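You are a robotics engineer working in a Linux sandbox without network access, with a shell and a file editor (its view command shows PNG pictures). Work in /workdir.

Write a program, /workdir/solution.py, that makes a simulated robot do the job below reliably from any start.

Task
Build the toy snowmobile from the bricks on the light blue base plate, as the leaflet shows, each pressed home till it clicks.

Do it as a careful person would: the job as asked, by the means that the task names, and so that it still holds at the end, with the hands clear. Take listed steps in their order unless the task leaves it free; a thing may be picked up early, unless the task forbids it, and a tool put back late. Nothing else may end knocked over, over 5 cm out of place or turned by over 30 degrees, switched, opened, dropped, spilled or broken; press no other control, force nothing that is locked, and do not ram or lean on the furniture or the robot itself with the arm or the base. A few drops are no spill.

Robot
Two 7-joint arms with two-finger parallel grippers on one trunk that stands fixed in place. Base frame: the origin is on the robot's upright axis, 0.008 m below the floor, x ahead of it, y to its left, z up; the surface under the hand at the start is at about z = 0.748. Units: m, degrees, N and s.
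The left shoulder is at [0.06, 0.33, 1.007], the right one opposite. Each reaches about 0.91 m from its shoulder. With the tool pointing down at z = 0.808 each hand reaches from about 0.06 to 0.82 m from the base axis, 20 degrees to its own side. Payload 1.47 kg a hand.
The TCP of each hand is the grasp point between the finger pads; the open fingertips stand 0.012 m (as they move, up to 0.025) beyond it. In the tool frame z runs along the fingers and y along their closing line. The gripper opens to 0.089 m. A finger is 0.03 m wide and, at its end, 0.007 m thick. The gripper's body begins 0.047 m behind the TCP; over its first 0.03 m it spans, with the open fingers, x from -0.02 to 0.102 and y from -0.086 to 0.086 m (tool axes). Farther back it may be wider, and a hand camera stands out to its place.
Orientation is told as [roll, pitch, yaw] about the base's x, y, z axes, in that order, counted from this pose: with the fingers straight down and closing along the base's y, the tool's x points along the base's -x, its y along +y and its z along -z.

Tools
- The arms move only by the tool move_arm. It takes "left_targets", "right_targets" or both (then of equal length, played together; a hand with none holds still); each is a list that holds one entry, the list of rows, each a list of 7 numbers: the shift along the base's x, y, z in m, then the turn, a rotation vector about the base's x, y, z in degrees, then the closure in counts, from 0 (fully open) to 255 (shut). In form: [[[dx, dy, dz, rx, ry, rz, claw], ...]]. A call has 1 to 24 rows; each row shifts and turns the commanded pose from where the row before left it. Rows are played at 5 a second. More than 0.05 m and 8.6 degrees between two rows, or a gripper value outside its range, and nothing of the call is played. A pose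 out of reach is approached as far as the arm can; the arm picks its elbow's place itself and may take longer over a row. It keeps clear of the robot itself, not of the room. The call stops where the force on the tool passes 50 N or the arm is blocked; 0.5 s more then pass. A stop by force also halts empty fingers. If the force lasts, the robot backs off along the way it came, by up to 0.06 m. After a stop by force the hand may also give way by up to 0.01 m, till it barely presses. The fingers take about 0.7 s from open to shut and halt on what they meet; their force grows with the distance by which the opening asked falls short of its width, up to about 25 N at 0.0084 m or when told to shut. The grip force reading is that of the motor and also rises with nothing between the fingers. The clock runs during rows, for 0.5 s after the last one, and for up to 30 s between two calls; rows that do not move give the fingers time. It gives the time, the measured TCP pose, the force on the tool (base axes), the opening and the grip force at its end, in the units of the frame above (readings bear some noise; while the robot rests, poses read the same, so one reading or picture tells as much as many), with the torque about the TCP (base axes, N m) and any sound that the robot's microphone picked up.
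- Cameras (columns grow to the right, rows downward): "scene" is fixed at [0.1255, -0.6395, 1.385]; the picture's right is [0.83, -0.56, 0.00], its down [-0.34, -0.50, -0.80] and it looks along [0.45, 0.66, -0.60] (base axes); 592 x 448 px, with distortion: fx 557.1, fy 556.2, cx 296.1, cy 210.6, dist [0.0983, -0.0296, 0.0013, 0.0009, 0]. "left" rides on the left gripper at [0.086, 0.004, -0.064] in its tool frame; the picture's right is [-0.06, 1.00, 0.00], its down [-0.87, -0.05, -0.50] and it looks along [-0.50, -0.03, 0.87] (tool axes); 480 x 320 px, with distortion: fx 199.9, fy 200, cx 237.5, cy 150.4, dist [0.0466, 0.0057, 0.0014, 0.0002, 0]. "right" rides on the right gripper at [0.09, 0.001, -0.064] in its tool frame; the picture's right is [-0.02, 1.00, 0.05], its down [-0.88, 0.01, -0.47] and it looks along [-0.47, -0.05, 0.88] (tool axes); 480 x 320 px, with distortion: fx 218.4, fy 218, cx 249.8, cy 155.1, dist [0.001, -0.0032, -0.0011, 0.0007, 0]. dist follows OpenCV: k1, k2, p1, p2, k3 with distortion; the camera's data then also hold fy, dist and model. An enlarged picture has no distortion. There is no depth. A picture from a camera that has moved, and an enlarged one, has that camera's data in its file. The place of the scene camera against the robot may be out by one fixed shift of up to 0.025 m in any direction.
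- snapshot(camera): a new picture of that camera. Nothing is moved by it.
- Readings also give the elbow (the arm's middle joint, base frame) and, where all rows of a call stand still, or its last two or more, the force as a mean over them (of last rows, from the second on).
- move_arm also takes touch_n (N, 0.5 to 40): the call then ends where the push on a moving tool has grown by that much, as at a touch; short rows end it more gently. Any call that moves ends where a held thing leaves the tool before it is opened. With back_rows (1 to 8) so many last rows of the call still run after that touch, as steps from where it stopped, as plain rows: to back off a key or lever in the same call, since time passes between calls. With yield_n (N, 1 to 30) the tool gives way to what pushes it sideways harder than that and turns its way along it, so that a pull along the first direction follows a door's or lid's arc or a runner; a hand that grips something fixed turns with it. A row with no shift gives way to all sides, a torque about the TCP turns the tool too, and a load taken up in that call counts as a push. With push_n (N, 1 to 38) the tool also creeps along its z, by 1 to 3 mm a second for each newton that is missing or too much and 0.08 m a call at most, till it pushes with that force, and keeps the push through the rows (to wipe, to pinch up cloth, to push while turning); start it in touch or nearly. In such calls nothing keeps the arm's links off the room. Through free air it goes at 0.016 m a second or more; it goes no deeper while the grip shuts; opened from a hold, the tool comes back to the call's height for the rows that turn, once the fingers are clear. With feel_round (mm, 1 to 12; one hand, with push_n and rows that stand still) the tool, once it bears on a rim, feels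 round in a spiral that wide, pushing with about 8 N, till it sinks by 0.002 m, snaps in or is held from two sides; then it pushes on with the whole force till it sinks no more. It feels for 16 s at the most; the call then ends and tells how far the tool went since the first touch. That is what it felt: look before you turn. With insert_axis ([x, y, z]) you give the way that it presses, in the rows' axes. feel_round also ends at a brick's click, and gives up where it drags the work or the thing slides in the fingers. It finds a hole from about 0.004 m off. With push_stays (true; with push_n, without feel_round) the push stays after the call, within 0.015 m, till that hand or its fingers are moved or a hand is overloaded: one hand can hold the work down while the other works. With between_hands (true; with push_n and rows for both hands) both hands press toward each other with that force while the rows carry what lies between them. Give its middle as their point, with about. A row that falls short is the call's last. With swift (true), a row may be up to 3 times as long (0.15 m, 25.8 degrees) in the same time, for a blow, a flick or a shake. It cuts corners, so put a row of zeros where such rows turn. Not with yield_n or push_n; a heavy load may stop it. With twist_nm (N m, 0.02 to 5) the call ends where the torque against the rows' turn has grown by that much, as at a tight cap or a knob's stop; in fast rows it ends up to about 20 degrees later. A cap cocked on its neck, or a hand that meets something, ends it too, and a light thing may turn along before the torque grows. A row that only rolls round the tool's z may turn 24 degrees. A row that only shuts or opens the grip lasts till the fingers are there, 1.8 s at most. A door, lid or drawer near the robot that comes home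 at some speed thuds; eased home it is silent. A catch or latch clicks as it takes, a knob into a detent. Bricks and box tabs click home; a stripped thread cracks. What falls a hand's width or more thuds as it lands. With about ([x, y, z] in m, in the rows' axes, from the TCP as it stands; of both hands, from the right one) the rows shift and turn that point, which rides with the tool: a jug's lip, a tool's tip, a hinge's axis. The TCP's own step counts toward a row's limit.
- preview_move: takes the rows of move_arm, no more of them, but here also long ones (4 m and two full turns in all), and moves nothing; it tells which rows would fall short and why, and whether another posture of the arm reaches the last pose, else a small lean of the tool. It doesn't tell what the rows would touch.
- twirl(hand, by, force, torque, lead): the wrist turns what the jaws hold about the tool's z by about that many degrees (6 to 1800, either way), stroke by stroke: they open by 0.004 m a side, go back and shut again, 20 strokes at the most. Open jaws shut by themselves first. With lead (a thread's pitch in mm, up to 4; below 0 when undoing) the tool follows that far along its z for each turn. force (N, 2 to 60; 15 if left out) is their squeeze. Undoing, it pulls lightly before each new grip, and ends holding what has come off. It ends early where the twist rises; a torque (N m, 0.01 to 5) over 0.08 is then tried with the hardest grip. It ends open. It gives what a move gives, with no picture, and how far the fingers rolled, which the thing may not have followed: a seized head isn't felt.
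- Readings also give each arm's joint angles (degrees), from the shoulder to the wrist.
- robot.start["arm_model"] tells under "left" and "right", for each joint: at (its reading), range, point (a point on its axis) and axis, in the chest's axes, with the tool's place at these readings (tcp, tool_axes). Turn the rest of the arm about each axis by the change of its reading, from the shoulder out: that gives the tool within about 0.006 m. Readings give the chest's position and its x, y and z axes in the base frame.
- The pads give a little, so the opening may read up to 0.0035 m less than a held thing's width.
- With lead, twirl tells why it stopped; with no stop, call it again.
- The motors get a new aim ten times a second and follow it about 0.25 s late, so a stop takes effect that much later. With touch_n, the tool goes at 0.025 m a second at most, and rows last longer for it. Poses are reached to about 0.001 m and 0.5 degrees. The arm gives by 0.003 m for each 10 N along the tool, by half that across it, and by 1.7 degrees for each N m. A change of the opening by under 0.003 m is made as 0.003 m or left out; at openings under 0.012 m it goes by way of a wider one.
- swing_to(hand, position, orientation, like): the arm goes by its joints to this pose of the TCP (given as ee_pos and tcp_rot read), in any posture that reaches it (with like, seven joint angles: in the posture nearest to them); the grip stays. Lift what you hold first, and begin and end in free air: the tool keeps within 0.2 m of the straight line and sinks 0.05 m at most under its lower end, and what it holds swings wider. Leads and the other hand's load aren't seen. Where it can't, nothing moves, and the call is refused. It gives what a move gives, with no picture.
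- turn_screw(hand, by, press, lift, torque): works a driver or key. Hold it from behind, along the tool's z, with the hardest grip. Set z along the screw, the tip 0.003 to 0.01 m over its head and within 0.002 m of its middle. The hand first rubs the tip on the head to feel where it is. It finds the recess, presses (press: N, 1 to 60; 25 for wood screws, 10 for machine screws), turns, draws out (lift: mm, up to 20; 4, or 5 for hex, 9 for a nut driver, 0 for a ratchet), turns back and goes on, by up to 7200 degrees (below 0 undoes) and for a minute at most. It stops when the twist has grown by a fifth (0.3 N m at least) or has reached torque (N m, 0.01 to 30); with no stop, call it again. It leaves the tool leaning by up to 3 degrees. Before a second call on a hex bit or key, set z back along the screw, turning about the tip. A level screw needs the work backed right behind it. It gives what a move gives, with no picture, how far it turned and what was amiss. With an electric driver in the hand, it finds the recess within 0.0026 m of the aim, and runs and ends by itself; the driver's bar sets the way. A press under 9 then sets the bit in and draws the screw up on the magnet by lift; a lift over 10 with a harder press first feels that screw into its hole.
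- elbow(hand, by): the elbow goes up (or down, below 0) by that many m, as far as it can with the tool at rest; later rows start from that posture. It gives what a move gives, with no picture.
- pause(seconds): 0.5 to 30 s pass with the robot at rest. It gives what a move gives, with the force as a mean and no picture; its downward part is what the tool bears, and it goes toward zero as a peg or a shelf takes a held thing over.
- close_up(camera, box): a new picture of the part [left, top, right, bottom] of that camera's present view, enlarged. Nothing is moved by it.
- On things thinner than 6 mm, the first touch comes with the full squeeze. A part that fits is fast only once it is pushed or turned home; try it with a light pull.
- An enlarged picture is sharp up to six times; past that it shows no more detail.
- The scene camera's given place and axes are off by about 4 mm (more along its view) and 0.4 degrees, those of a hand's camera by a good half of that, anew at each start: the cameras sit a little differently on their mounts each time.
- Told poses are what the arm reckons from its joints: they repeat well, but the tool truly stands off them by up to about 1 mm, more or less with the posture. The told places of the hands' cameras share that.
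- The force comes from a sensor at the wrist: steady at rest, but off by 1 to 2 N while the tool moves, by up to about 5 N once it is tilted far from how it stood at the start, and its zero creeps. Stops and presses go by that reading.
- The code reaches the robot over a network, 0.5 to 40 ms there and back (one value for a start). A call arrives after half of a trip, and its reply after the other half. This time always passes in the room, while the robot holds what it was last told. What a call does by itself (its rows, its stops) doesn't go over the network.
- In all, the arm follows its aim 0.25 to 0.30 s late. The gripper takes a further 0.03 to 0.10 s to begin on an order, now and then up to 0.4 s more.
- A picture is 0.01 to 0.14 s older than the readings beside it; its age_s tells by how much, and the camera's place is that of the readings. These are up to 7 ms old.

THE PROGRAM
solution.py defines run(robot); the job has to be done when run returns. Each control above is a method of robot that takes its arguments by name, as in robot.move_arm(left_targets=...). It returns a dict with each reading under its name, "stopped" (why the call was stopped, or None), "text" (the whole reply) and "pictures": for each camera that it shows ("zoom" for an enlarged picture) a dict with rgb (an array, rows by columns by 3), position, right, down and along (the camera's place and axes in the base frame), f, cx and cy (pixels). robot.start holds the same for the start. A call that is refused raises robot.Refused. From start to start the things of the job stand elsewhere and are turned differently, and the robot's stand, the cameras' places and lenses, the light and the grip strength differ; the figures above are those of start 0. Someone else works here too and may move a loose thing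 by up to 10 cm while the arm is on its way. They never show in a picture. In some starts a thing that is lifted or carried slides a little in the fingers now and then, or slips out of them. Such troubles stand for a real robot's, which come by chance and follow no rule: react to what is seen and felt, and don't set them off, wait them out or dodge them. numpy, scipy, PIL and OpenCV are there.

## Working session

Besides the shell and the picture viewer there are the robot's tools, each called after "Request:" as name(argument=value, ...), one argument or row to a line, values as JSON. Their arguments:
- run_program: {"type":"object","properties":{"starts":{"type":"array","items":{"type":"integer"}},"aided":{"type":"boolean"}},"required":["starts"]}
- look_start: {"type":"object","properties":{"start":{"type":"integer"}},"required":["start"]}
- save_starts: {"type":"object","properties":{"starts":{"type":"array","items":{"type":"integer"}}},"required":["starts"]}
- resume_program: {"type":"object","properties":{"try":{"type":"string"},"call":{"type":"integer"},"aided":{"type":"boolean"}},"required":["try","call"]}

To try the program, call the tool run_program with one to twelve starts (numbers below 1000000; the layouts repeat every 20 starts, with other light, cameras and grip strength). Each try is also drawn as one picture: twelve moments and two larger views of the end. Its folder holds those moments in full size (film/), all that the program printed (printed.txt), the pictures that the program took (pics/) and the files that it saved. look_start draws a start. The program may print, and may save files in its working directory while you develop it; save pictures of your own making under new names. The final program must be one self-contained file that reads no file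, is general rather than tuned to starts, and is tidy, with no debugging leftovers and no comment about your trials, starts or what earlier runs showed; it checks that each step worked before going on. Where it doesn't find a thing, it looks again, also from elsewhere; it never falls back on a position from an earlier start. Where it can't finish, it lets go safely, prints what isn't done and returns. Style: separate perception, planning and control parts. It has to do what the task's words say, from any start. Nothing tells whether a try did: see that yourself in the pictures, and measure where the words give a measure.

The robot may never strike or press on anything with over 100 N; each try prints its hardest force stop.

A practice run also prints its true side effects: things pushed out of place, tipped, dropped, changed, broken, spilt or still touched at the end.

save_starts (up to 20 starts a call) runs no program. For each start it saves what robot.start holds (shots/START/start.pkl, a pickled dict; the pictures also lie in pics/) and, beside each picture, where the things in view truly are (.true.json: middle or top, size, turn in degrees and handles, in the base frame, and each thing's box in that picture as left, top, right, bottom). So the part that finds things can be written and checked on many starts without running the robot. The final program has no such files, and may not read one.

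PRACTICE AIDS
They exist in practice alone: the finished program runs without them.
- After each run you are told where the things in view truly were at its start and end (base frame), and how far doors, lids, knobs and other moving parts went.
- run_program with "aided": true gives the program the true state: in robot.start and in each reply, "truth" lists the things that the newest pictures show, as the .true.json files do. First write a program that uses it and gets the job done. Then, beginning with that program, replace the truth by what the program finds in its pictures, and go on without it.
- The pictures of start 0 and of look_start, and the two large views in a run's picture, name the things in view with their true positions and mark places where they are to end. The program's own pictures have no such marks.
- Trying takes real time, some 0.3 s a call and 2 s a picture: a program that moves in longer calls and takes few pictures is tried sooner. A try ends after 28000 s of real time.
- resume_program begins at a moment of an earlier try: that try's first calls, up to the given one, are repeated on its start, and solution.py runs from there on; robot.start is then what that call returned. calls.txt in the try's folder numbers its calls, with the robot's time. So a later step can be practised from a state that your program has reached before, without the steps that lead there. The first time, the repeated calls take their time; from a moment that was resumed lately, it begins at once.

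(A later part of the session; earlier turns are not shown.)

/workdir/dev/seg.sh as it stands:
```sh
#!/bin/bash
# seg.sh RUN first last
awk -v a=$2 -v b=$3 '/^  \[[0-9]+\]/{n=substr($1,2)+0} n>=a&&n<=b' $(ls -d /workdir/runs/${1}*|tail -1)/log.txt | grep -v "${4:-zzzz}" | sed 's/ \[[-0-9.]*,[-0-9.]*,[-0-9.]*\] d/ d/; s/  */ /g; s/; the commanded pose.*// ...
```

Request:
run_program(
  starts=[20,26],
)

```text
start 20: the program ran to its end; ended at 646 s after 497 calls; force stops 1, the hardest at 50 N; side effects: none; picture: runs/020_start20/film.png
truly, at the start (base frame, m): light blue base plate middle [0.51, -0.061, 0.753], turned 173.0 degrees; black one-by-four building plate middle [0.419, 0.22, 0.753], turned 109.0 degrees; black one-by-four building plate middle [0.529, -0.244, 0.753], turned 109.0 degrees; grey two-by-four building plate middle [0.454, 0.316, 0.753], turned 106.0 degrees; black two-by-four brick middle [0.587, -0.258, 0.759], turned 84.0 degrees; grey two-by-four brick middle [0.663, -0.294, 0.759], turned -34.0 degrees; red two-by-six building plate middle [0.652, 0.303, 0.753], turned 104.0 degrees; red two-by-two building plate middle [0.413, -0.243, 0.753], turned 55.0 degrees; black two-by-three brick middle [0.42, -0.308, 0.759], turned 162.0 degrees; red two-by-two brick middle [0.647, -0.002, 0.759], turned 92.0 degrees; red two-by-three sloped brick middle [0.572, 0.243, 0.759], turned 163.0 degrees; white two-by-two sloped brick middle [0.644, 0.135, 0.759], turned 100.0 degrees; green two-by-two brick middle [0.519, 0.037, 0.759], turned 118.0 degrees; yellow two-by-two brick middle [0.52, 0.104, 0.759], turned -88.0 degrees; leaflet middle [0.834, 0.003, 0.88], turned -101.0 degrees
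truly, at the end (base frame, m): light blue base plate middle [0.499, -0.044, 0.753], turned 170.0 degrees; black one-by-four building plate middle [0.448, -0.059, 0.759], turned -10.0 degrees; black one-by-four building plate middle [0.456, -0.012, 0.759], turned 170.0 degrees; grey two-by-four building plate middle [0.53, -0.049, 0.759], turned -10.0 degrees; black two-by-four brick middle [0.53, -0.049, 0.772], turned 170.0 degrees; grey two-by-four brick middle [0.467, -0.038, 0.772], turned 80.0 degrees; red two-by-six building plate middle [0.483, -0.041, 0.785], turned -10.0 degrees; red two-by-two building plate middle [0.546, -0.051, 0.785], turned 80.0 degrees; black two-by-three brick middle [0.538, -0.05, 0.798], turned 170.0 degrees; red two-by-two brick middle [0.499, -0.043, 0.798], turned 81.0 degrees; red two-by-three sloped brick middle [0.459, -0.037, 0.798], turned 170.0 degrees; white two-by-two sloped brick middle [0.483, -0.041, 0.817], turned 170.0 degrees; green two-by-two brick middle [0.53, -0.049, 0.817], turned 80.0 degrees; yellow two-by-two brick middle [0.53, -0.049, 0.836], turned -100.0 degrees; white peg tub middle [0.403, -0.578, 0.766], turned -117.0 degrees; yellow peg middle [0.507, -0.62, 0.756], turned -106.0 degrees

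start 26: the program ran to its end; ended at 675 s after 535 calls; force stops 0; side effects: none; picture: runs/020_start26/film.png
truly, at the start (base frame, m): light blue base plate middle [0.545, 0.053, 0.737], turned 118.0 degrees; black one-by-four building plate middle [0.481, 0.363, 0.737], turned 134.0 degrees; black one-by-four building plate middle [0.372, 0.243, 0.737], turned -47.0 degrees; grey two-by-four building plate middle [0.656, 0.335, 0.737], turned -116.0 degrees; black two-by-four brick middle [0.643, 0.237, 0.743], turned -143.0 degrees; grey two-by-four brick middle [0.47, 0.279, 0.743], turned 123.0 degrees; red two-by-six building plate middle [0.531, -0.116, 0.737], turned 62.0 degrees; red two-by-two building plate middle [0.473, -0.065, 0.737], turned 101.0 degrees; black two-by-three brick middle [0.433, 0.026, 0.743], turned -130.0 degrees; red two-by-two brick middle [0.327, 0.218, 0.743], turned 65.0 degrees; red two-by-three sloped brick middle [0.403, -0.261, 0.743], turned 122.0 degrees; white two-by-two sloped brick middle [0.341, 0.314, 0.743], turned 91.0 degrees; green two-by-two brick middle [0.542, -0.203, 0.743], turned 96.0 degrees; yellow two-by-two brick middle [0.647, 0.138, 0.743], turned -82.0 degrees; white peg tub middle [0.442, -0.491, 0.75], turned -110.0 degrees
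truly, at the end (base frame, m): light blue base plate middle [0.521, 0.05, 0.737], turned 115.0 degrees; black one-by-four building plate middle [0.479, 0.084, 0.743], turned 115.0 degrees; black one-by-four building plate middle [0.523, 0.104, 0.743], turned -65.0 degrees; grey two-by-four building plate middle [0.535, 0.021, 0.743], turned -65.0 degrees; black two-by-four brick middle [0.535, 0.021, 0.756], turned 115.0 degrees; grey two-by-four brick middle [0.507, 0.079, 0.756], turned 25.0 degrees; red two-by-six building plate middle [0.514, 0.065, 0.769], turned 115.0 degrees; red two-by-two building plate middle [0.541, 0.007, 0.769], turned 115.0 degrees; black two-by-three brick middle [0.538, 0.014, 0.782], turned -65.0 degrees; red two-by-two brick middle [0.521, 0.05, 0.782], turned 25.0 degrees; red two-by-three sloped brick middle [0.504, 0.087, 0.782], turned 115.0 degrees; white two-by-two sloped brick middle [0.514, 0.065, 0.801], turned 115.0 degrees; green two-by-two brick middle [0.535, 0.021, 0.801], turned 115.0 degrees; yellow two-by-two brick middle [0.534, 0.021, 0.82], turned -65.0 degrees; white peg tub middle [0.442, -0.491, 0.75], turned -110.0 degrees; yellow peg middle [0.565, -0.501, 0.74], turned -117.0 degrees
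```

```bash
cd /workdir && python3 dev/presses.py 020; cat src/g_plan.py
```

```text
## 020_start20

black 1x4 plate R: <0.7 -0.2 2.7|-0.2> grip@82[11:0.7 16:0.7 21:0.8 25:0.8 30:0.8 0:0.7] <0.5 0.2 2.1|-0.0> top@95[9:1.8 16:2.8C 24:2.9 0:2.4] <0.2 0.3 -0.0|-0.1>
black 1x4 plate L: <0.2 -0.0 3.4|-0.1> grip@116[10:0.2 16:0.3 21:0.3 26:0.3 29:0.3 0:0.3] <-0.4 0.1 2.8|0.0> top@129[9:2.4 15:3.5C 23:3.6 2:3.4] <-0.1 0.0 -0.2|0.1>
grey 2x4 plate L: <0.2 -0.2 3.5|0.1> grip@165[9:0.3 16:0.3 22:0.4 26:0.4 30:0.4 0:0.2] <0.1 0.1 3.4|0.0> top@178[12:0.3 20:0.9 0:3.5C 0:3.5] <0.1 0.1 0.0|0.0>
grey 2x4 brick R: <0.3 -0.2 3.3|-0.1> grip@210[10:0.9 9:3.5C 17:3.6 -0:3.3] <0.3 0.1 -0.1|0.0>
black 2x4 brick R: <0.0 -0.3 3.7|-0.2> grip@233[9:1.0 14:1.2 19:2.1 18:3.6 24:3.6 -0:3.8] <0.6 -0.0 -0.2|-0.2> top@246[13:0.1 20:0.3 28:0.5C 34:0.5 -0:0.6] <0.5 0.1 -0.5|-0.2>
red 2x2 plate R: <0.0 -0.7 2.7|-0.0> grip@271[10:0.6 10:3.3C 16:3.3 -0:3.4] <-0.2 -0.1 -0.1|-0.1>
red 2x6 plate L: <0.2 -0.1 3.5|-0.1> grip@303[10:0.3 16:0.4 20:0.5 24:0.5 28:0.6 1:0.5] <-0.0 0.1 3.2|0.0> top@316[12:0.2 20:0.5 22:2.9 30:3.2C 37:3.2 1:3.0] <0.0 0.1 0.1|0.0>
red 2x3 slope L: <0.4 -0.1 4.5|-0.2> grip@359[10:0.2 14:0.3 19:0.5 19:4.5C 23:4.5 -0:4.6] <0.4 0.3 0.0|0.1>
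red 2x2 brick R: <-0.2 0.1 2.8|0.1> grip@382[10:0.7 12:3.3C 17:3.3 0:3.1] <-0.2 -0.1 -0.1|0.3>
black 2x3 brick R: <0.0 -0.3 2.9|-0.1> grip@405[9:0.4 16:0.8 17:3.1 21:3.3C 24:3.3 -0:3.5] <0.7 0.0 -0.6|-0.4>
green 2x2 brick R: <-0.3 0.4 3.3|0.1> grip@431[9:1.5 10:3.9C 15:4.0 0:4.1] <0.6 0.1 -0.6|-0.3>
white 2x2 slope L: <0.3 0.2 3.0|-0.2> grip@463[7:0.4 10:3.3C 14:3.5 -0:3.4] <0.3 0.3 0.1|0.0>
yellow 2x2 brick L: <0.2 0.8 2.9|0.2> grip@488[8:0.5 10:3.4C 14:3.5 -0:3.5] <-0.1 -0.1 -0.2|-0.0>
## 020_start26

black 1x4 plate L: <-0.2 -0.1 4.1|-0.3> grip@71[9:0.0 16:0.1 20:0.6 23:1.5 26:1.5 1:1.3] <0.4 -0.2 3.2|0.0> top@84[10:0.8 13:3.7C 21:3.7 1:3.4] <0.2 0.1 0.2|0.0>
black 1x4 plate L: <-0.2 -0.1 3.1|-0.0> grip@115[10:0.5 15:0.6 21:0.6 24:0.7 30:0.7 -0:0.6] <0.2 0.1 3.0|0.0> top@128[10:1.0 15:3.2C 24:3.2 1:3.0] <-0.0 0.2 0.2|0.0>
grey 2x4 plate L: <-0.5 0.3 3.4|-0.2> grip@152[10:0.2 15:0.5 21:0.5 25:0.5 29:0.5 1:0.6] <-0.1 0.2 3.1|0.1> top@165[13:0.1 21:0.3 23:3.1C 30:3.2 0:3.0] <-0.1 0.1 0.4|0.0>
grey 2x4 brick L: <-0.2 -0.7 3.4|-0.0> grip@197[8:0.5 11:3.5C 15:3.6 1:3.6] <-0.1 -0.2 -0.1|-0.0>
black 2x4 brick L: <-0.8 0.2 3.4|0.4> grip@229[9:0.3 15:0.5 20:0.7 19:3.2 24:3.3C -1:3.3] <0.6 0.1 -0.3|-0.1>
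red 2x2 plate R: <-0.1 0.0 3.2|-0.0> grip@254[9:0.3 15:0.3 21:0.5 24:0.6 22:6.3 1:6.4] <0.3 -0.0 3.0|0.2> top@267[10:1.8 15:4.2 21:4.6C 28:4.7 2:4.2] <-0.8 0.1 -0.9|-0.1>
red 2x6 plate R: <0.2 -0.3 3.5|-0.0> grip@298[10:0.5 16:0.6 20:0.6 26:0.7 30:0.7 2:0.6] <-0.4 -0.1 2.8|0.1> top@311[12:0.1 20:0.5 22:3.2C 30:3.2 0:3.1] <-0.2 -0.1 -0.2|0.1>
red 2x3 slope R: <-0.0 0.1 4.5|-0.2> grip@337[11:0.1 11:3.5 15:4.6C 19:4.6 -1:4.6] <0.4 0.2 0.1|0.2>
red 2x2 brick L: <-0.0 0.1 3.0|-0.1> grip@361[9:0.3 11:2.8 16:2.9C 20:3.0 1:3.2] <0.3 0.2 -0.2|0.0>
black 2x3 brick L: <-0.1 0.0 3.9|-0.0> grip@391[8:0.9 13:1.2 14:3.5 18:3.7C 23:3.8 -1:3.6] <0.6 0.2 -0.2|-0.1>
green 2x2 brick R: <-0.0 -0.2 3.1|-0.1> grip@438[8:0.7 11:3.2C 14:3.3 -0:2.8] <0.7 -0.1 0.6|0.3>
white 2x2 slope L: Step 7: the white 2x2 slope is not where it was.
white 2x2 slope L: <-0.1 -0.3 3.3|-0.2> grip@471[9:0.1 15:0.1 16:4.6C 17:4.6 1:4.6] <0.3 0.1 0.1|-0.2>
yellow 2x2 brick L: <-0.1 -0.2 3.4|0.1> grip@496[10:0.2 16:0.2 22:0.2 24:0.2 29:0.3 1:0.4] <-1.1 0.6 4.0|0.1> <-0.1 -0.2 2.7|-0.1> grip@526[9:0.8 10:3.2C 17:3.3 -0:3.4] <0.2 0.3 -0.0|0.1>


# ---------------------------------------------------------------------------------------------------------------
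# Planning: what is where, what an arm can reach, and how to take and put a brick
# ---------------------------------------------------------------------------------------------------------------

HOVER = 35 * MM


class Trouble(Exception):
    """A step did not work out."""


@dataclass(eq=False)
class Brick:
    kind: Kind
    pose: np.ndarray

    @property
    def hull(self):
        return self.kind.hull.placed(self.pose)

    @property
    def middle(self):
        return carry(self.pose, self.kind.middle)


@dataclass
class World:
    """The table's height and rim, the poses of the base plate and the leaflet, and what is built and what is not."""
    table: float = None
    rim: np.ndarray = None
    plate: np.ndarray = None
    board: np.ndarray = None
    built: list = field(default_factory=list)
    loose: list = field(default_factory=list)
    clutter: list = field(default_factory=list)

    def model(self):
        return [Brick(BASE, self.plate)] + [Brick(place.kind, self.plate @ place.pose) for place in self.built]

    def solids(self, without=None):
        bricks = [brick.hull for brick in self.model() + self.loose if brick is not without]
        return bricks + [BOARD.placed(self.board).grown(7 * MM)]

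    def open_places(self):
        return [place for place in LEAFLET if place not in self.built]

    def missing(self):
        """The kinds that are still needed, but of which no loose brick is known."""
        needed = Counter(place.kind for place in self.open_places())
        return list(needed - Counter(brick.kind for brick in self.loose))

    def free_spots(self, radius, without=None):
        """Points on the table that have this much room round them."""
        spots = np.array([(x, y, self.table) for x in np.arange(0.3, 0.72, 0.02) for y in np.arange(-0.42, 0.43, 0.02)
                          if cv2.pointPolygonTest(self.rim, (x, y), True) > radius + 0.01])
        return spots[Obstacles(self.solids(without) + self.clutter).gaps(spots + 3 * MM * UP) > radius]


class Obstacles:
    def __init__(self, solids, floor=-np.inf):
        self.solids, self.floor = solids, floor

    def gaps(self, points):
        return np.min([solid.gap(points) for solid in self.solids], axis=0)

    def admit(self, points, margin):
        """Tells whether all points keep over the floor, and this far from the solids."""
        near = (solid.gap(points[points[:, 2] < solid.corners[:, 2].max() + margin + 0.01]) for solid in self.solids)
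        return points[:, 2].min() > self.floor and all(gaps.min(initial=1) > margin for gaps in near)


@dataclass(eq=False)
class Limb:
    """The build of one arm: its side (1 is left), its shoulder, and its camera in the hand's frame."""
    sense: int
    shoulder: np.ndarray
    lens: View
    WRIST_HEIGHT, WRIST_OFFSET, LENGTH, GIRTH = 0.247, 0.076, 0.643, 0.075

    def wrist(self, hand):
        top = carry(hand, self.WRIST_HEIGHT * UP)
        outward = top - self.shoulder
        return top - self.WRIST_OFFSET * unit(outward - (outward @ hand[:3, 2]) * hand[:3, 2])

    def slack(self, hand):
        """By how much the arm could stretch beyond this pose of the hand."""
        return self.LENGTH - np.linalg.norm(self.wrist(hand) - self.shoulder)

    def easy_yaw(self, hand):
        """The hand's yaw at this place when the wrist is midway between its stops."""
        return np.degrees(np.arctan2(*(hand[:3, 3] - self.shoulder)[1::-1])) + 180 * self.sense

    def strain(self, hand):
        """How awkward a pose is: across the robot's middle, near the wrist's stop, or nearly out of reach."""
        wound = abs(wrap(yaw_of(hand) - self.easy_yaw(hand)))
        return 3 * max(0, -self.sense * hand[1, 3]) + max(0, wound - 165) / 15 + 20 * max(0, 0.025 - self.slack(hand))

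    def points(self, opening):
        return hand_points(round(opening, 3), tuple(self.lens.eye.round(3)))

    def fits(self, hand, opening, obstacles, margin=MM):
        return (self.slack(hand) > 0 and self.sense * hand[1, 3] > -0.24
                and self.wrist(hand)[2] > obstacles.floor + self.GIRTH
                and obstacles.admit(carry(hand, self.points(opening)), margin))

    def way(self, start, yaw, goals, stride):
        """Poses along straight lines through the goals; yaw is that at the start, counted past full turns."""
        poses = []
        for goal in goals:
            easy, direct = self.easy_yaw(goal), yaw + wrap(yaw_of(goal) - yaw)
            shift = goal[:3, 3] - start[:3, 3]
            slight = abs(direct - yaw) < 10 and np.linalg.norm(shift[:2]) < 0.05
            last = direct if slight or abs(direct - easy) < 180 else easy + wrap(direct - easy)
            first_lean, last_lean = (twist_of(pose_at(yaw=-yaw_of(pose)) @ pose)[3:] for pose in (start, goal))
            turn = abs(last - yaw) + np.degrees(np.linalg.norm(last_lean - first_lean))
            count = int(max(np.linalg.norm(shift) / stride, turn / 8)) + 1
            poses += [pose_at(*(start[:3, 3] + part * shift), yaw + part * (last - yaw))
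                      @ pose_from_twist(np.r_[0, 0, 0, first_lean + part * (last_lean - first_lean)])
                      for part in np.arange(1, count + 1) / count]
            start, yaw = goal, last
        return poses

    def route(self, start, yaw, goal, points, obstacles, margin):
        """Waypoints that take these points of the hand and its load over everything, and not higher than that."""
        detours = [(lift, pull) for lift in np.arange(0, 0.3, 0.008) for pull in (0, 0.06, 0.14)]
        for lift, pull in sorted(detours, key=lambda detour: detour[0] + 0.3 * detour[1]):
            level = min(start[2, 3], goal[2, 3]) + lift
            first, last = (shifted(pose, max(0, level - pose[2, 3]) * UP) for pose in (start, goal))
            inward = [shifted(pose, pull * unit((self.shoulder - pose[:3, 3]) * [1, 1, 0])) for pose in (first, last)]
            goals = [first, *inward * (pull > 0), last]
            if (all(self.slack(pose) > -4 * MM for pose in goals)
                    and all(obstacles.admit(carry(pose, points), margin) for pose in self.way(first, yaw, goals, 0.015))):
                return [*goals, goal]
        return None

    def viewpoints(self, corners, height, obstacles):
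        """Poses of the open hand, at this height over some points, from which its camera has all of them in view."""
        middle = corners.mean(axis=0)
        inward = unit((self.shoulder - middle) * [1, 1, 0])
        for yaw in range(0, 360, 15):
            for pull in np.arange(0, 0.3, 0.02):
                hand = pose_at(*(middle + pull * inward + height * UP), yaw)
                if (self.slack(hand) > 0.01 and self.lens.frames(self.lens.project(carry(inverse(hand), corners))).all()
                        and self.fits(hand, WIDEST, obstacles, 15 * MM)):
                    yield hand
                    break


@dataclass
class Grasp:
    """A brick's pose in the hand, its width between the pads, and how wide they open to go round it."""
    hold: np.ndarray
    width: float
    opening: float
    shallow: bool
    cost: float

    @property
    def square(self):
        """Tells whether the brick is held upright and by its middle, as it has to be for pressing it on."""
        return tilt_of(self.hold) < 5 and abs(self.hold[0, 3]) < 11 * MM


@dataclass
class Move:
    """An arm takes a brick in this grasp and brings it to a goal, which is its seat or else a spot on the table."""
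    limb: Limb
    brick: Brick
    grasp: Grasp
    goal: np.ndarray
    final: bool


def grasps_of(brick, leans):
    """All ways to pinch two opposite sides of a brick, with the hand leaning along them; the surest first."""
    kind, up, grasps = brick.kind, brick.pose[2, :3], []
    for axis, way in product(range(3), (1, -1)):
        across, width = way * np.eye(3)[axis], np.ptp(kind.hull.corners[:, axis])
        if abs(across @ up) > 0.55 or width > WIDEST - 10 * MM:
            continue
        along = unit(np.cross(across, up))
        centre = np.where(np.arange(3) == axis, kind.hull.corners[:, axis].min() + width / 2, kind.middle)
        frame = pose_from(np.c_[along, across, np.cross(along, across)], centre)
        body, hull = (carry(inverse(frame), solid.corners) for solid in (kind.solid, kind.hull))
        by_lip = kind.sloped and axis == 0
        shallow = np.ptp(body[:, 2]) < 12 * MM or (by_lip and up[2] > 0.9)
        lowest = max(hull[:, 2].min() + (1.7 if shallow else 3.5) * MM, body[:, 2].max() - 26 * MM)
        heights = np.arange(lowest, max(body[:, 2].max() - 7 * MM, lowest + MM), 4.5 * MM)
        slides = [slide for slide in MM * np.array([0, -8, 8, -20, 20, -36, 36])
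                  if abs(slide) < np.ptp(body[:, 0]) / 2 - 3 * MM]
        for lean, slide, height, room in product(leans, slides, heights, (8 * MM, 3.5 * MM)):
            corner = np.sign(lean) * FINGER_WIDTH / 2
            hand = frame @ pose_at(slide + 0.3 * corner, 0, height) @ leaning(lean) @ pose_at(-corner, 0, tip_depth(width))
            cost = (abs(lean) / 15 + abs(slide) / (10 * MM) + (height - lowest) / (6 * MM) + 0.7 * (room < 5 * MM)
                    + 1.2 * (width > kind.size[1] + MM) + 2 * by_lip + 2 * (axis == 2))
            grasps.append(Grasp(inverse(hand), width, width + 2 * room, shallow, cost))
    return sorted(grasps, key=lambda grasp: grasp.cost)


class Planner:
    RELEASE = 8 * MM

    def __init__(self, world, limbs):
        self.world, self.limbs = world, limbs

    def obstacles(self, without=None):
        return Obstacles(self.world.solids(without), self.world.table - 2 * MM)

    def takes(self, brick, leans, wanted=lambda grasp: True):
        """The arms and grasps with which a brick can be taken where it lies, the best first."""
        obstacles = self.obstacles(brick)
        options = [(limb, grasp, brick.pose @ inverse(grasp.hold))
                   for grasp in grasps_of(brick, leans) if wanted(grasp) for limb in self.limbs]
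        options.sort(key=lambda option: option[1].cost + option[0].strain(option[2]))
        return ((limb, grasp) for limb, grasp, hand in options if limb.fits(hand, grasp.opening, obstacles))

    def seatings(self, limb, grasp, place, obstacles):
        """The poses, alike by the brick's symmetry, in which an arm can set it on its studs in this grasp."""
        seats = [self.world.plate @ place.pose @ pose_at(yaw=turn) for turn in range(0, 360, place.kind.period)]
        return [seat for seat in seats if limb.fits(shifted(seat @ inverse(grasp.hold), STUD_HEIGHT * UP),
                                                    grasp.width + self.RELEASE, obstacles, 0.5 * MM)]

    def straight_home(self, brick, place):
        """The best move that takes a brick to its seat without setting it down in between."""
        obstacles, options = self.obstacles(brick), []
        for limb, grasp in self.takes(brick, [0], lambda grasp: grasp.square):
            start = brick.pose @ inverse(grasp.hold)
            if options and grasp.cost + limb.strain(start) > min(cost for cost, _ in options):
                break
            for seat in self.seatings(limb, grasp, place, obstacles):
                end = seat @ inverse(grasp.hold)
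                turn = abs(wrap(yaw_of(end) - limb.easy_yaw(end)) - wrap(yaw_of(start) - limb.easy_yaw(start)))
                crosswise = abs(end[:3, 1] @ (self.world.plate @ place.pose)[:3, 0])
                options.append((grasp.cost + limb.strain(start) + limb.strain(end) + turn / 900 + 0.3 * crosswise,
                                Move(limb, brick, grasp, seat, True)))
        return min(options, key=lambda option: option[0])[1] if options else None

    def lay_down(self, limb, brick, grasp, turn, useful=lambda pose: True):
        """A move that lays a brick, turned like this but for its yaw, on a free spot where it is of use."""
        obstacles, rest = self.obstacles(brick), brick.kind.resting(turn)
        start = brick.pose @ inverse(grasp.hold)
        spots = self.world.free_spots(brick.kind.size[0] / 2 + 35 * MM, brick)
        goals = [pose_at(*spot, yaw) @ rest for spot in spots for yaw in range(0, 360, 30)]

        def cost(goal):
            hand = goal @ inverse(grasp.hold)
            way = np.linalg.norm(goal[:3, 3] - brick.middle) + np.linalg.norm(goal[:3, 3] - self.world.plate[:3, 3])
            turning = abs(wrap(yaw_of(hand) - limb.easy_yaw(hand)) - wrap(yaw_of(start) - limb.easy_yaw(start)))
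            return 4 * way + 2 * limb.strain(hand) + turning / 900

        for goal in sorted(goals, key=cost)[:1500]:
            if limb.fits(goal @ inverse(grasp.hold), grasp.width + 2 * self.RELEASE, obstacles, 12 * MM) and useful(goal):
                return Move(limb, brick, grasp, goal, False)
        return None

    def relay(self, brick, place):
        """A move to a spot from which the brick can go straight home."""
        def useful(pose):
            laid = Brick(brick.kind, pose)
            later = Planner(replace(self.world, loose=[laid if b is brick else b for b in self.world.loose]), placers)
            if all(limb.slack(pose_at(*pose[:3, 3])) < 0.03 for limb in placers):
                return False
            move = later.straight_home(laid, place)
            return move is not None and move.grasp.cost + move.limb.strain(pose @ inverse(move.grasp.hold)) < 0.5

        placers = [limb for limb in self.limbs if self.can_seat(limb, place)]
        upright = pose_at(yaw=yaw_of(brick.pose))[:3, :3]
        moves = (self.lay_down(limb, brick, grasp, upright, useful)
                 for limb, grasp in islice(self.takes(brick, [0, -12, 12, -22, 22, -32, 32, 45]), 4))
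        return next(filter(None, moves), None)

    def can_seat(self, limb, place, spare=0.0):
        """Tells whether an arm gets to a seat with this much to spare, both in reach and beside the leaflet."""
        board = Obstacles([BOARD.placed(self.world.board).grown(7 * MM + spare)])
        hands = [self.world.plate @ place.pose @ pose_at(z=0.03, yaw=turn) for turn in (0, 180)]
        return any(limb.slack(shifted(hand, HOVER * UP)) > spare and limb.fits(hand, 40 * MM, board) for hand in hands)

    def building_site(self):
        """The base plate's pose, either way round while it is bare, and the least shift that brings all seats in reach."""
        world = self.world
        plates = [world.plate @ pose_at(yaw=turn) for turn in ((0,) if world.built else (0, 180))]
        ways = [unit((limb.shoulder - world.plate[:3, 3]) * [1, 1, 0]) for limb in self.limbs]
        for length in np.arange(0, 0.13, 0.01):
            spare, options = (12 if length else 2 if world.built else 8) * MM, []
            for plate, way in product(plates, ways):
                there = Planner(replace(world, plate=shifted(plate, length * way)), self.limbs)
                able = [sum(there.can_seat(limb, place, spare) for limb in self.limbs) for place in world.open_places()]
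                if all(able):
                    options.append((sum(able), plate, length * way))
            if options:
                return max(options, key=lambda option: option[0])[1:]
        raise Trouble("the base plate is out of reach")

    def touch_on_plate(self, limbs, opening):
        """An arm, and the pose in which its fingertips stand on bare studs of the base plate, near the middle."""
        level = LAYER + STUD_HEIGHT + tip_depth(opening)
        options = [(limb, self.world.plate @ pose_at(column * PITCH, row * PITCH, level, turn), np.hypot(column, row))
                   for limb in limbs for column in range(-4, 5) for row in range(-2, 3) for turn in range(0, 360, 90)]
        obstacles = self.obstacles()
        for limb, hand, _ in sorted(options, key=lambda option: option[0].strain(option[1]) + 0.1 * option[2]):
            if limb.fits(shifted(hand, 4 * MM * UP), opening, obstacles, 2 * MM) and limb.slack(hand) > 8 * MM:
                return limb, hand
        return None, None

    def away_from_neighbours(self, place):
        """The direction, in the model, that leads away from the bricks right beside a seat; zero if there are none."""
        points = carry(place.pose, place.kind.skin)
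        return unit(sum((unit(place.pose[:3, 3] - other.pose[:3, 3]) for other in self.world.built
                         if other.layer == place.layer and other.kind.solid.placed(other.pose).gap(points).min() < MM),
                        np.zeros(3)))

    def pressing_point(self, place, along):
        """The point on a brick's studs, in the model, this far along it from the middle of the studs that bear it."""
        studs = np.vstack([carry(brick.pose, brick.kind.studs) for brick in self.world.model()])
        studs = carry(inverse(self.world.plate @ place.pose), studs)
        middle = studs[place.kind.solid.gap(studs) < 0].mean(axis=0) + [along, 0, 0]
        return carry(place.pose, middle.clip(place.kind.studs.min(axis=0), place.kind.studs.max(axis=0)))

    def next_move(self, place):
        """The move that brings a brick to this place, or else nearer to getting there."""
        bricks = sorted((brick for brick in self.world.loose if brick.kind == place.kind),
                        key=lambda brick: apart(brick.pose, self.world.plate @ place.pose)[0])
        for plan, brick in product((self.straight_home, self.relay), bricks):
            move = plan(brick, place)
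            if move:
                return move
        raise Trouble(f"there is no way to take the {place.kind.name}" if bricks else f"no {place.kind.name} is to be seen")
```

View /workdir/runs/020_start20/film.png

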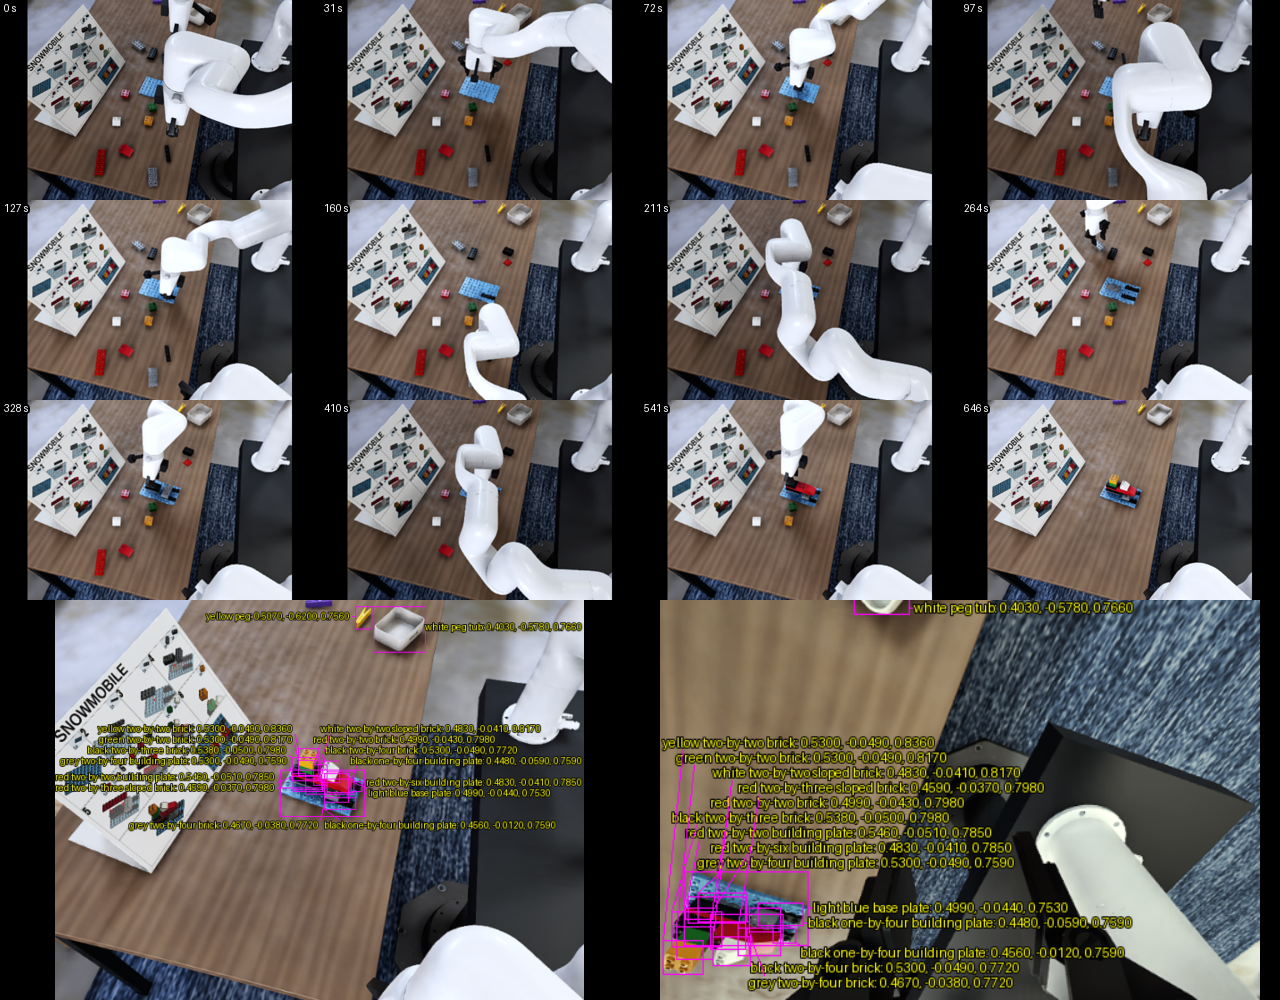

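```bash
cd /workdir && mkdir -p keep && cp -r src keep/src_020 && grep -n "STOP" runs/020_start20/log.txt | grep -v touch_n | cut -c1-330; dev/seg.sh 020_start20 176 186; grep "plate \[" runs/020_start20/log.txt | awk 'NR%3==0' | cut -c1-70; ls runs/020_start20 | grep -v pkl; du -sh runs
```

```text
231:  [181] l [536.4 -62.8 789.8] [-0.2,-0.1,171.0] d[0. 0. 0.] F[-0.7,0.0,0.2] w0.0  STOP ['heard: click','stopped in row 3 (left hand): the force on the tool passed its limit at 50 N (the readings are from after the stop); the commanded pose is now the measured one']
 [176] l [537.2 -62.6 818.4] d[-0.9 -0.4 -0.2] F[-0.7,-0.4,-0.6] w0.0 
 [177] l [536.4 -62.6 796.9] d[-1.3 -0.3 -0.1] F[-0.5,-0.4,-0.4] w0.0 
 [178] l [536.6 -62.9 793.3] d[-1.1 -0.6 0. ] F[-0.3,-0.3,0.0] w0.0 {'touch_n': 2.5} STOP 
 [179] l [536.4 -62.6 793. ] d[ 1.1 -1.9 8.9] F[1.1,0.3,11.8] w0.0 
 [180] l [536.4 -62.6 792.4] d[ 2. -3.4 14.5] F[0.3,0.4,19.7] w0.0 
 [181] l [536.4 -62.8 789.8] d[0. 0. 0.] F[-0.7,0.0,0.2] w0.0 STOP ['heard: click','stopped in row 3 (left hand): the force on the tool passed its limit at 50 N (the read
 [182] l [536.6 -62.7 789.8] d[0.2 0.1 0. ] F[-0.5,-0.4,0.0] w0.0 
PRESS top True
 [183] l [536.6 -62.6 809.2] d[ 0.2 0.2 -0.6] F[-0.4,-0.1,-0.5] w0.0 
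 [184] l [536.3 -62.7 810. ] d[-0.1 0.1 0.2] F[-0.4,-0.1,-0.5] w49.5 
loc#52 3 [506.69 -56.29 748.91] [ -0. -0.01 170.86] s0.84 o0.83 n1518 0.1s
 plate [506.69 -56.29 748.91] [ -0. -0.01 170.86] s0.84 o0.83 n1518 moved 1.0
loc#53 1 [538.15 -61.42 755.3 ] [ -0.03 -0.08 170.87] s0.78 o0.84 n541 0.1s
 off [0.12 0.07 0. ] [-0.03 -0.06 0.01]
state 186
===== grey 2x4 brick R final=True cost 0.0 hold [ 0. 0. -27.99] [ 0. -0. 0.] from [ 662.61 -293.81 747.8 ] [ 0. -0. 145.67] to [475.1 -51.2 761.72] [ -0.01 0. -99.14] T21
   plate [765.29 -98.12 726.18] [ 1.43 -0.32 79.72] s0.26 o0.50 n1523 
   plate [508.86 -62.62 747.86] [ -0.19   0.12 172.6 ] s0.88 o0.99 n17
   plate [509.02 -61.89 747.53] [ -0.02  -0.02 172.4 ] s0.84 o0.86 n13
   plate [512.87 -62.05 745.1 ] [ -0.1    0.29 172.67] s0.85 o0.99 n17
   plate [509.67 -61.58 747.59] [ -0.01  -0.03 172.38] s0.85 o0.97 n12
   plate [509.4  -59.49 747.88] [ -0.03  -0.02 172.16] s0.87 o0.98 n11
   plate [509.1  -57.09 748.18] [ -0.04  -0.02 170.4 ] s0.87 o0.87 n13
   plate [506.08 -57.07 748.74] [ -0.    -0.   170.55] s0.83 o0.80 n14
   plate [505.4  -55.04 747.59] [ -0.01  -0.04 170.72] s0.72 o0.68 n16
   plate [505.29 -52.49 748.07] [ -0.    -0.04 170.74] s0.79 o0.73 n12
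   plate [503.68 -52.44 748.36] [ -0.01  -0.01 170.77] s0.86 o0.89 n13
   plate [503.53 -51.17 748.58] [ -0.02   0.   170.56] s0.85 o0.87 n15
   plate [500.84 -48.47 747.82] [  0.04  -0.02 170.38] s0.74 o0.73 n15
   plate [500.99 -46.85 747.84] [ -0.03   0.03 170.54] s0.75 o0.76 n12
   plate [499.47 -45.3  748.52] [ -0.01   0.06 170.09] s0.83 o0.85 n16
calls.txt
film
film.png
log.txt
pics
printed.txt
solution.py
891M	runs
```

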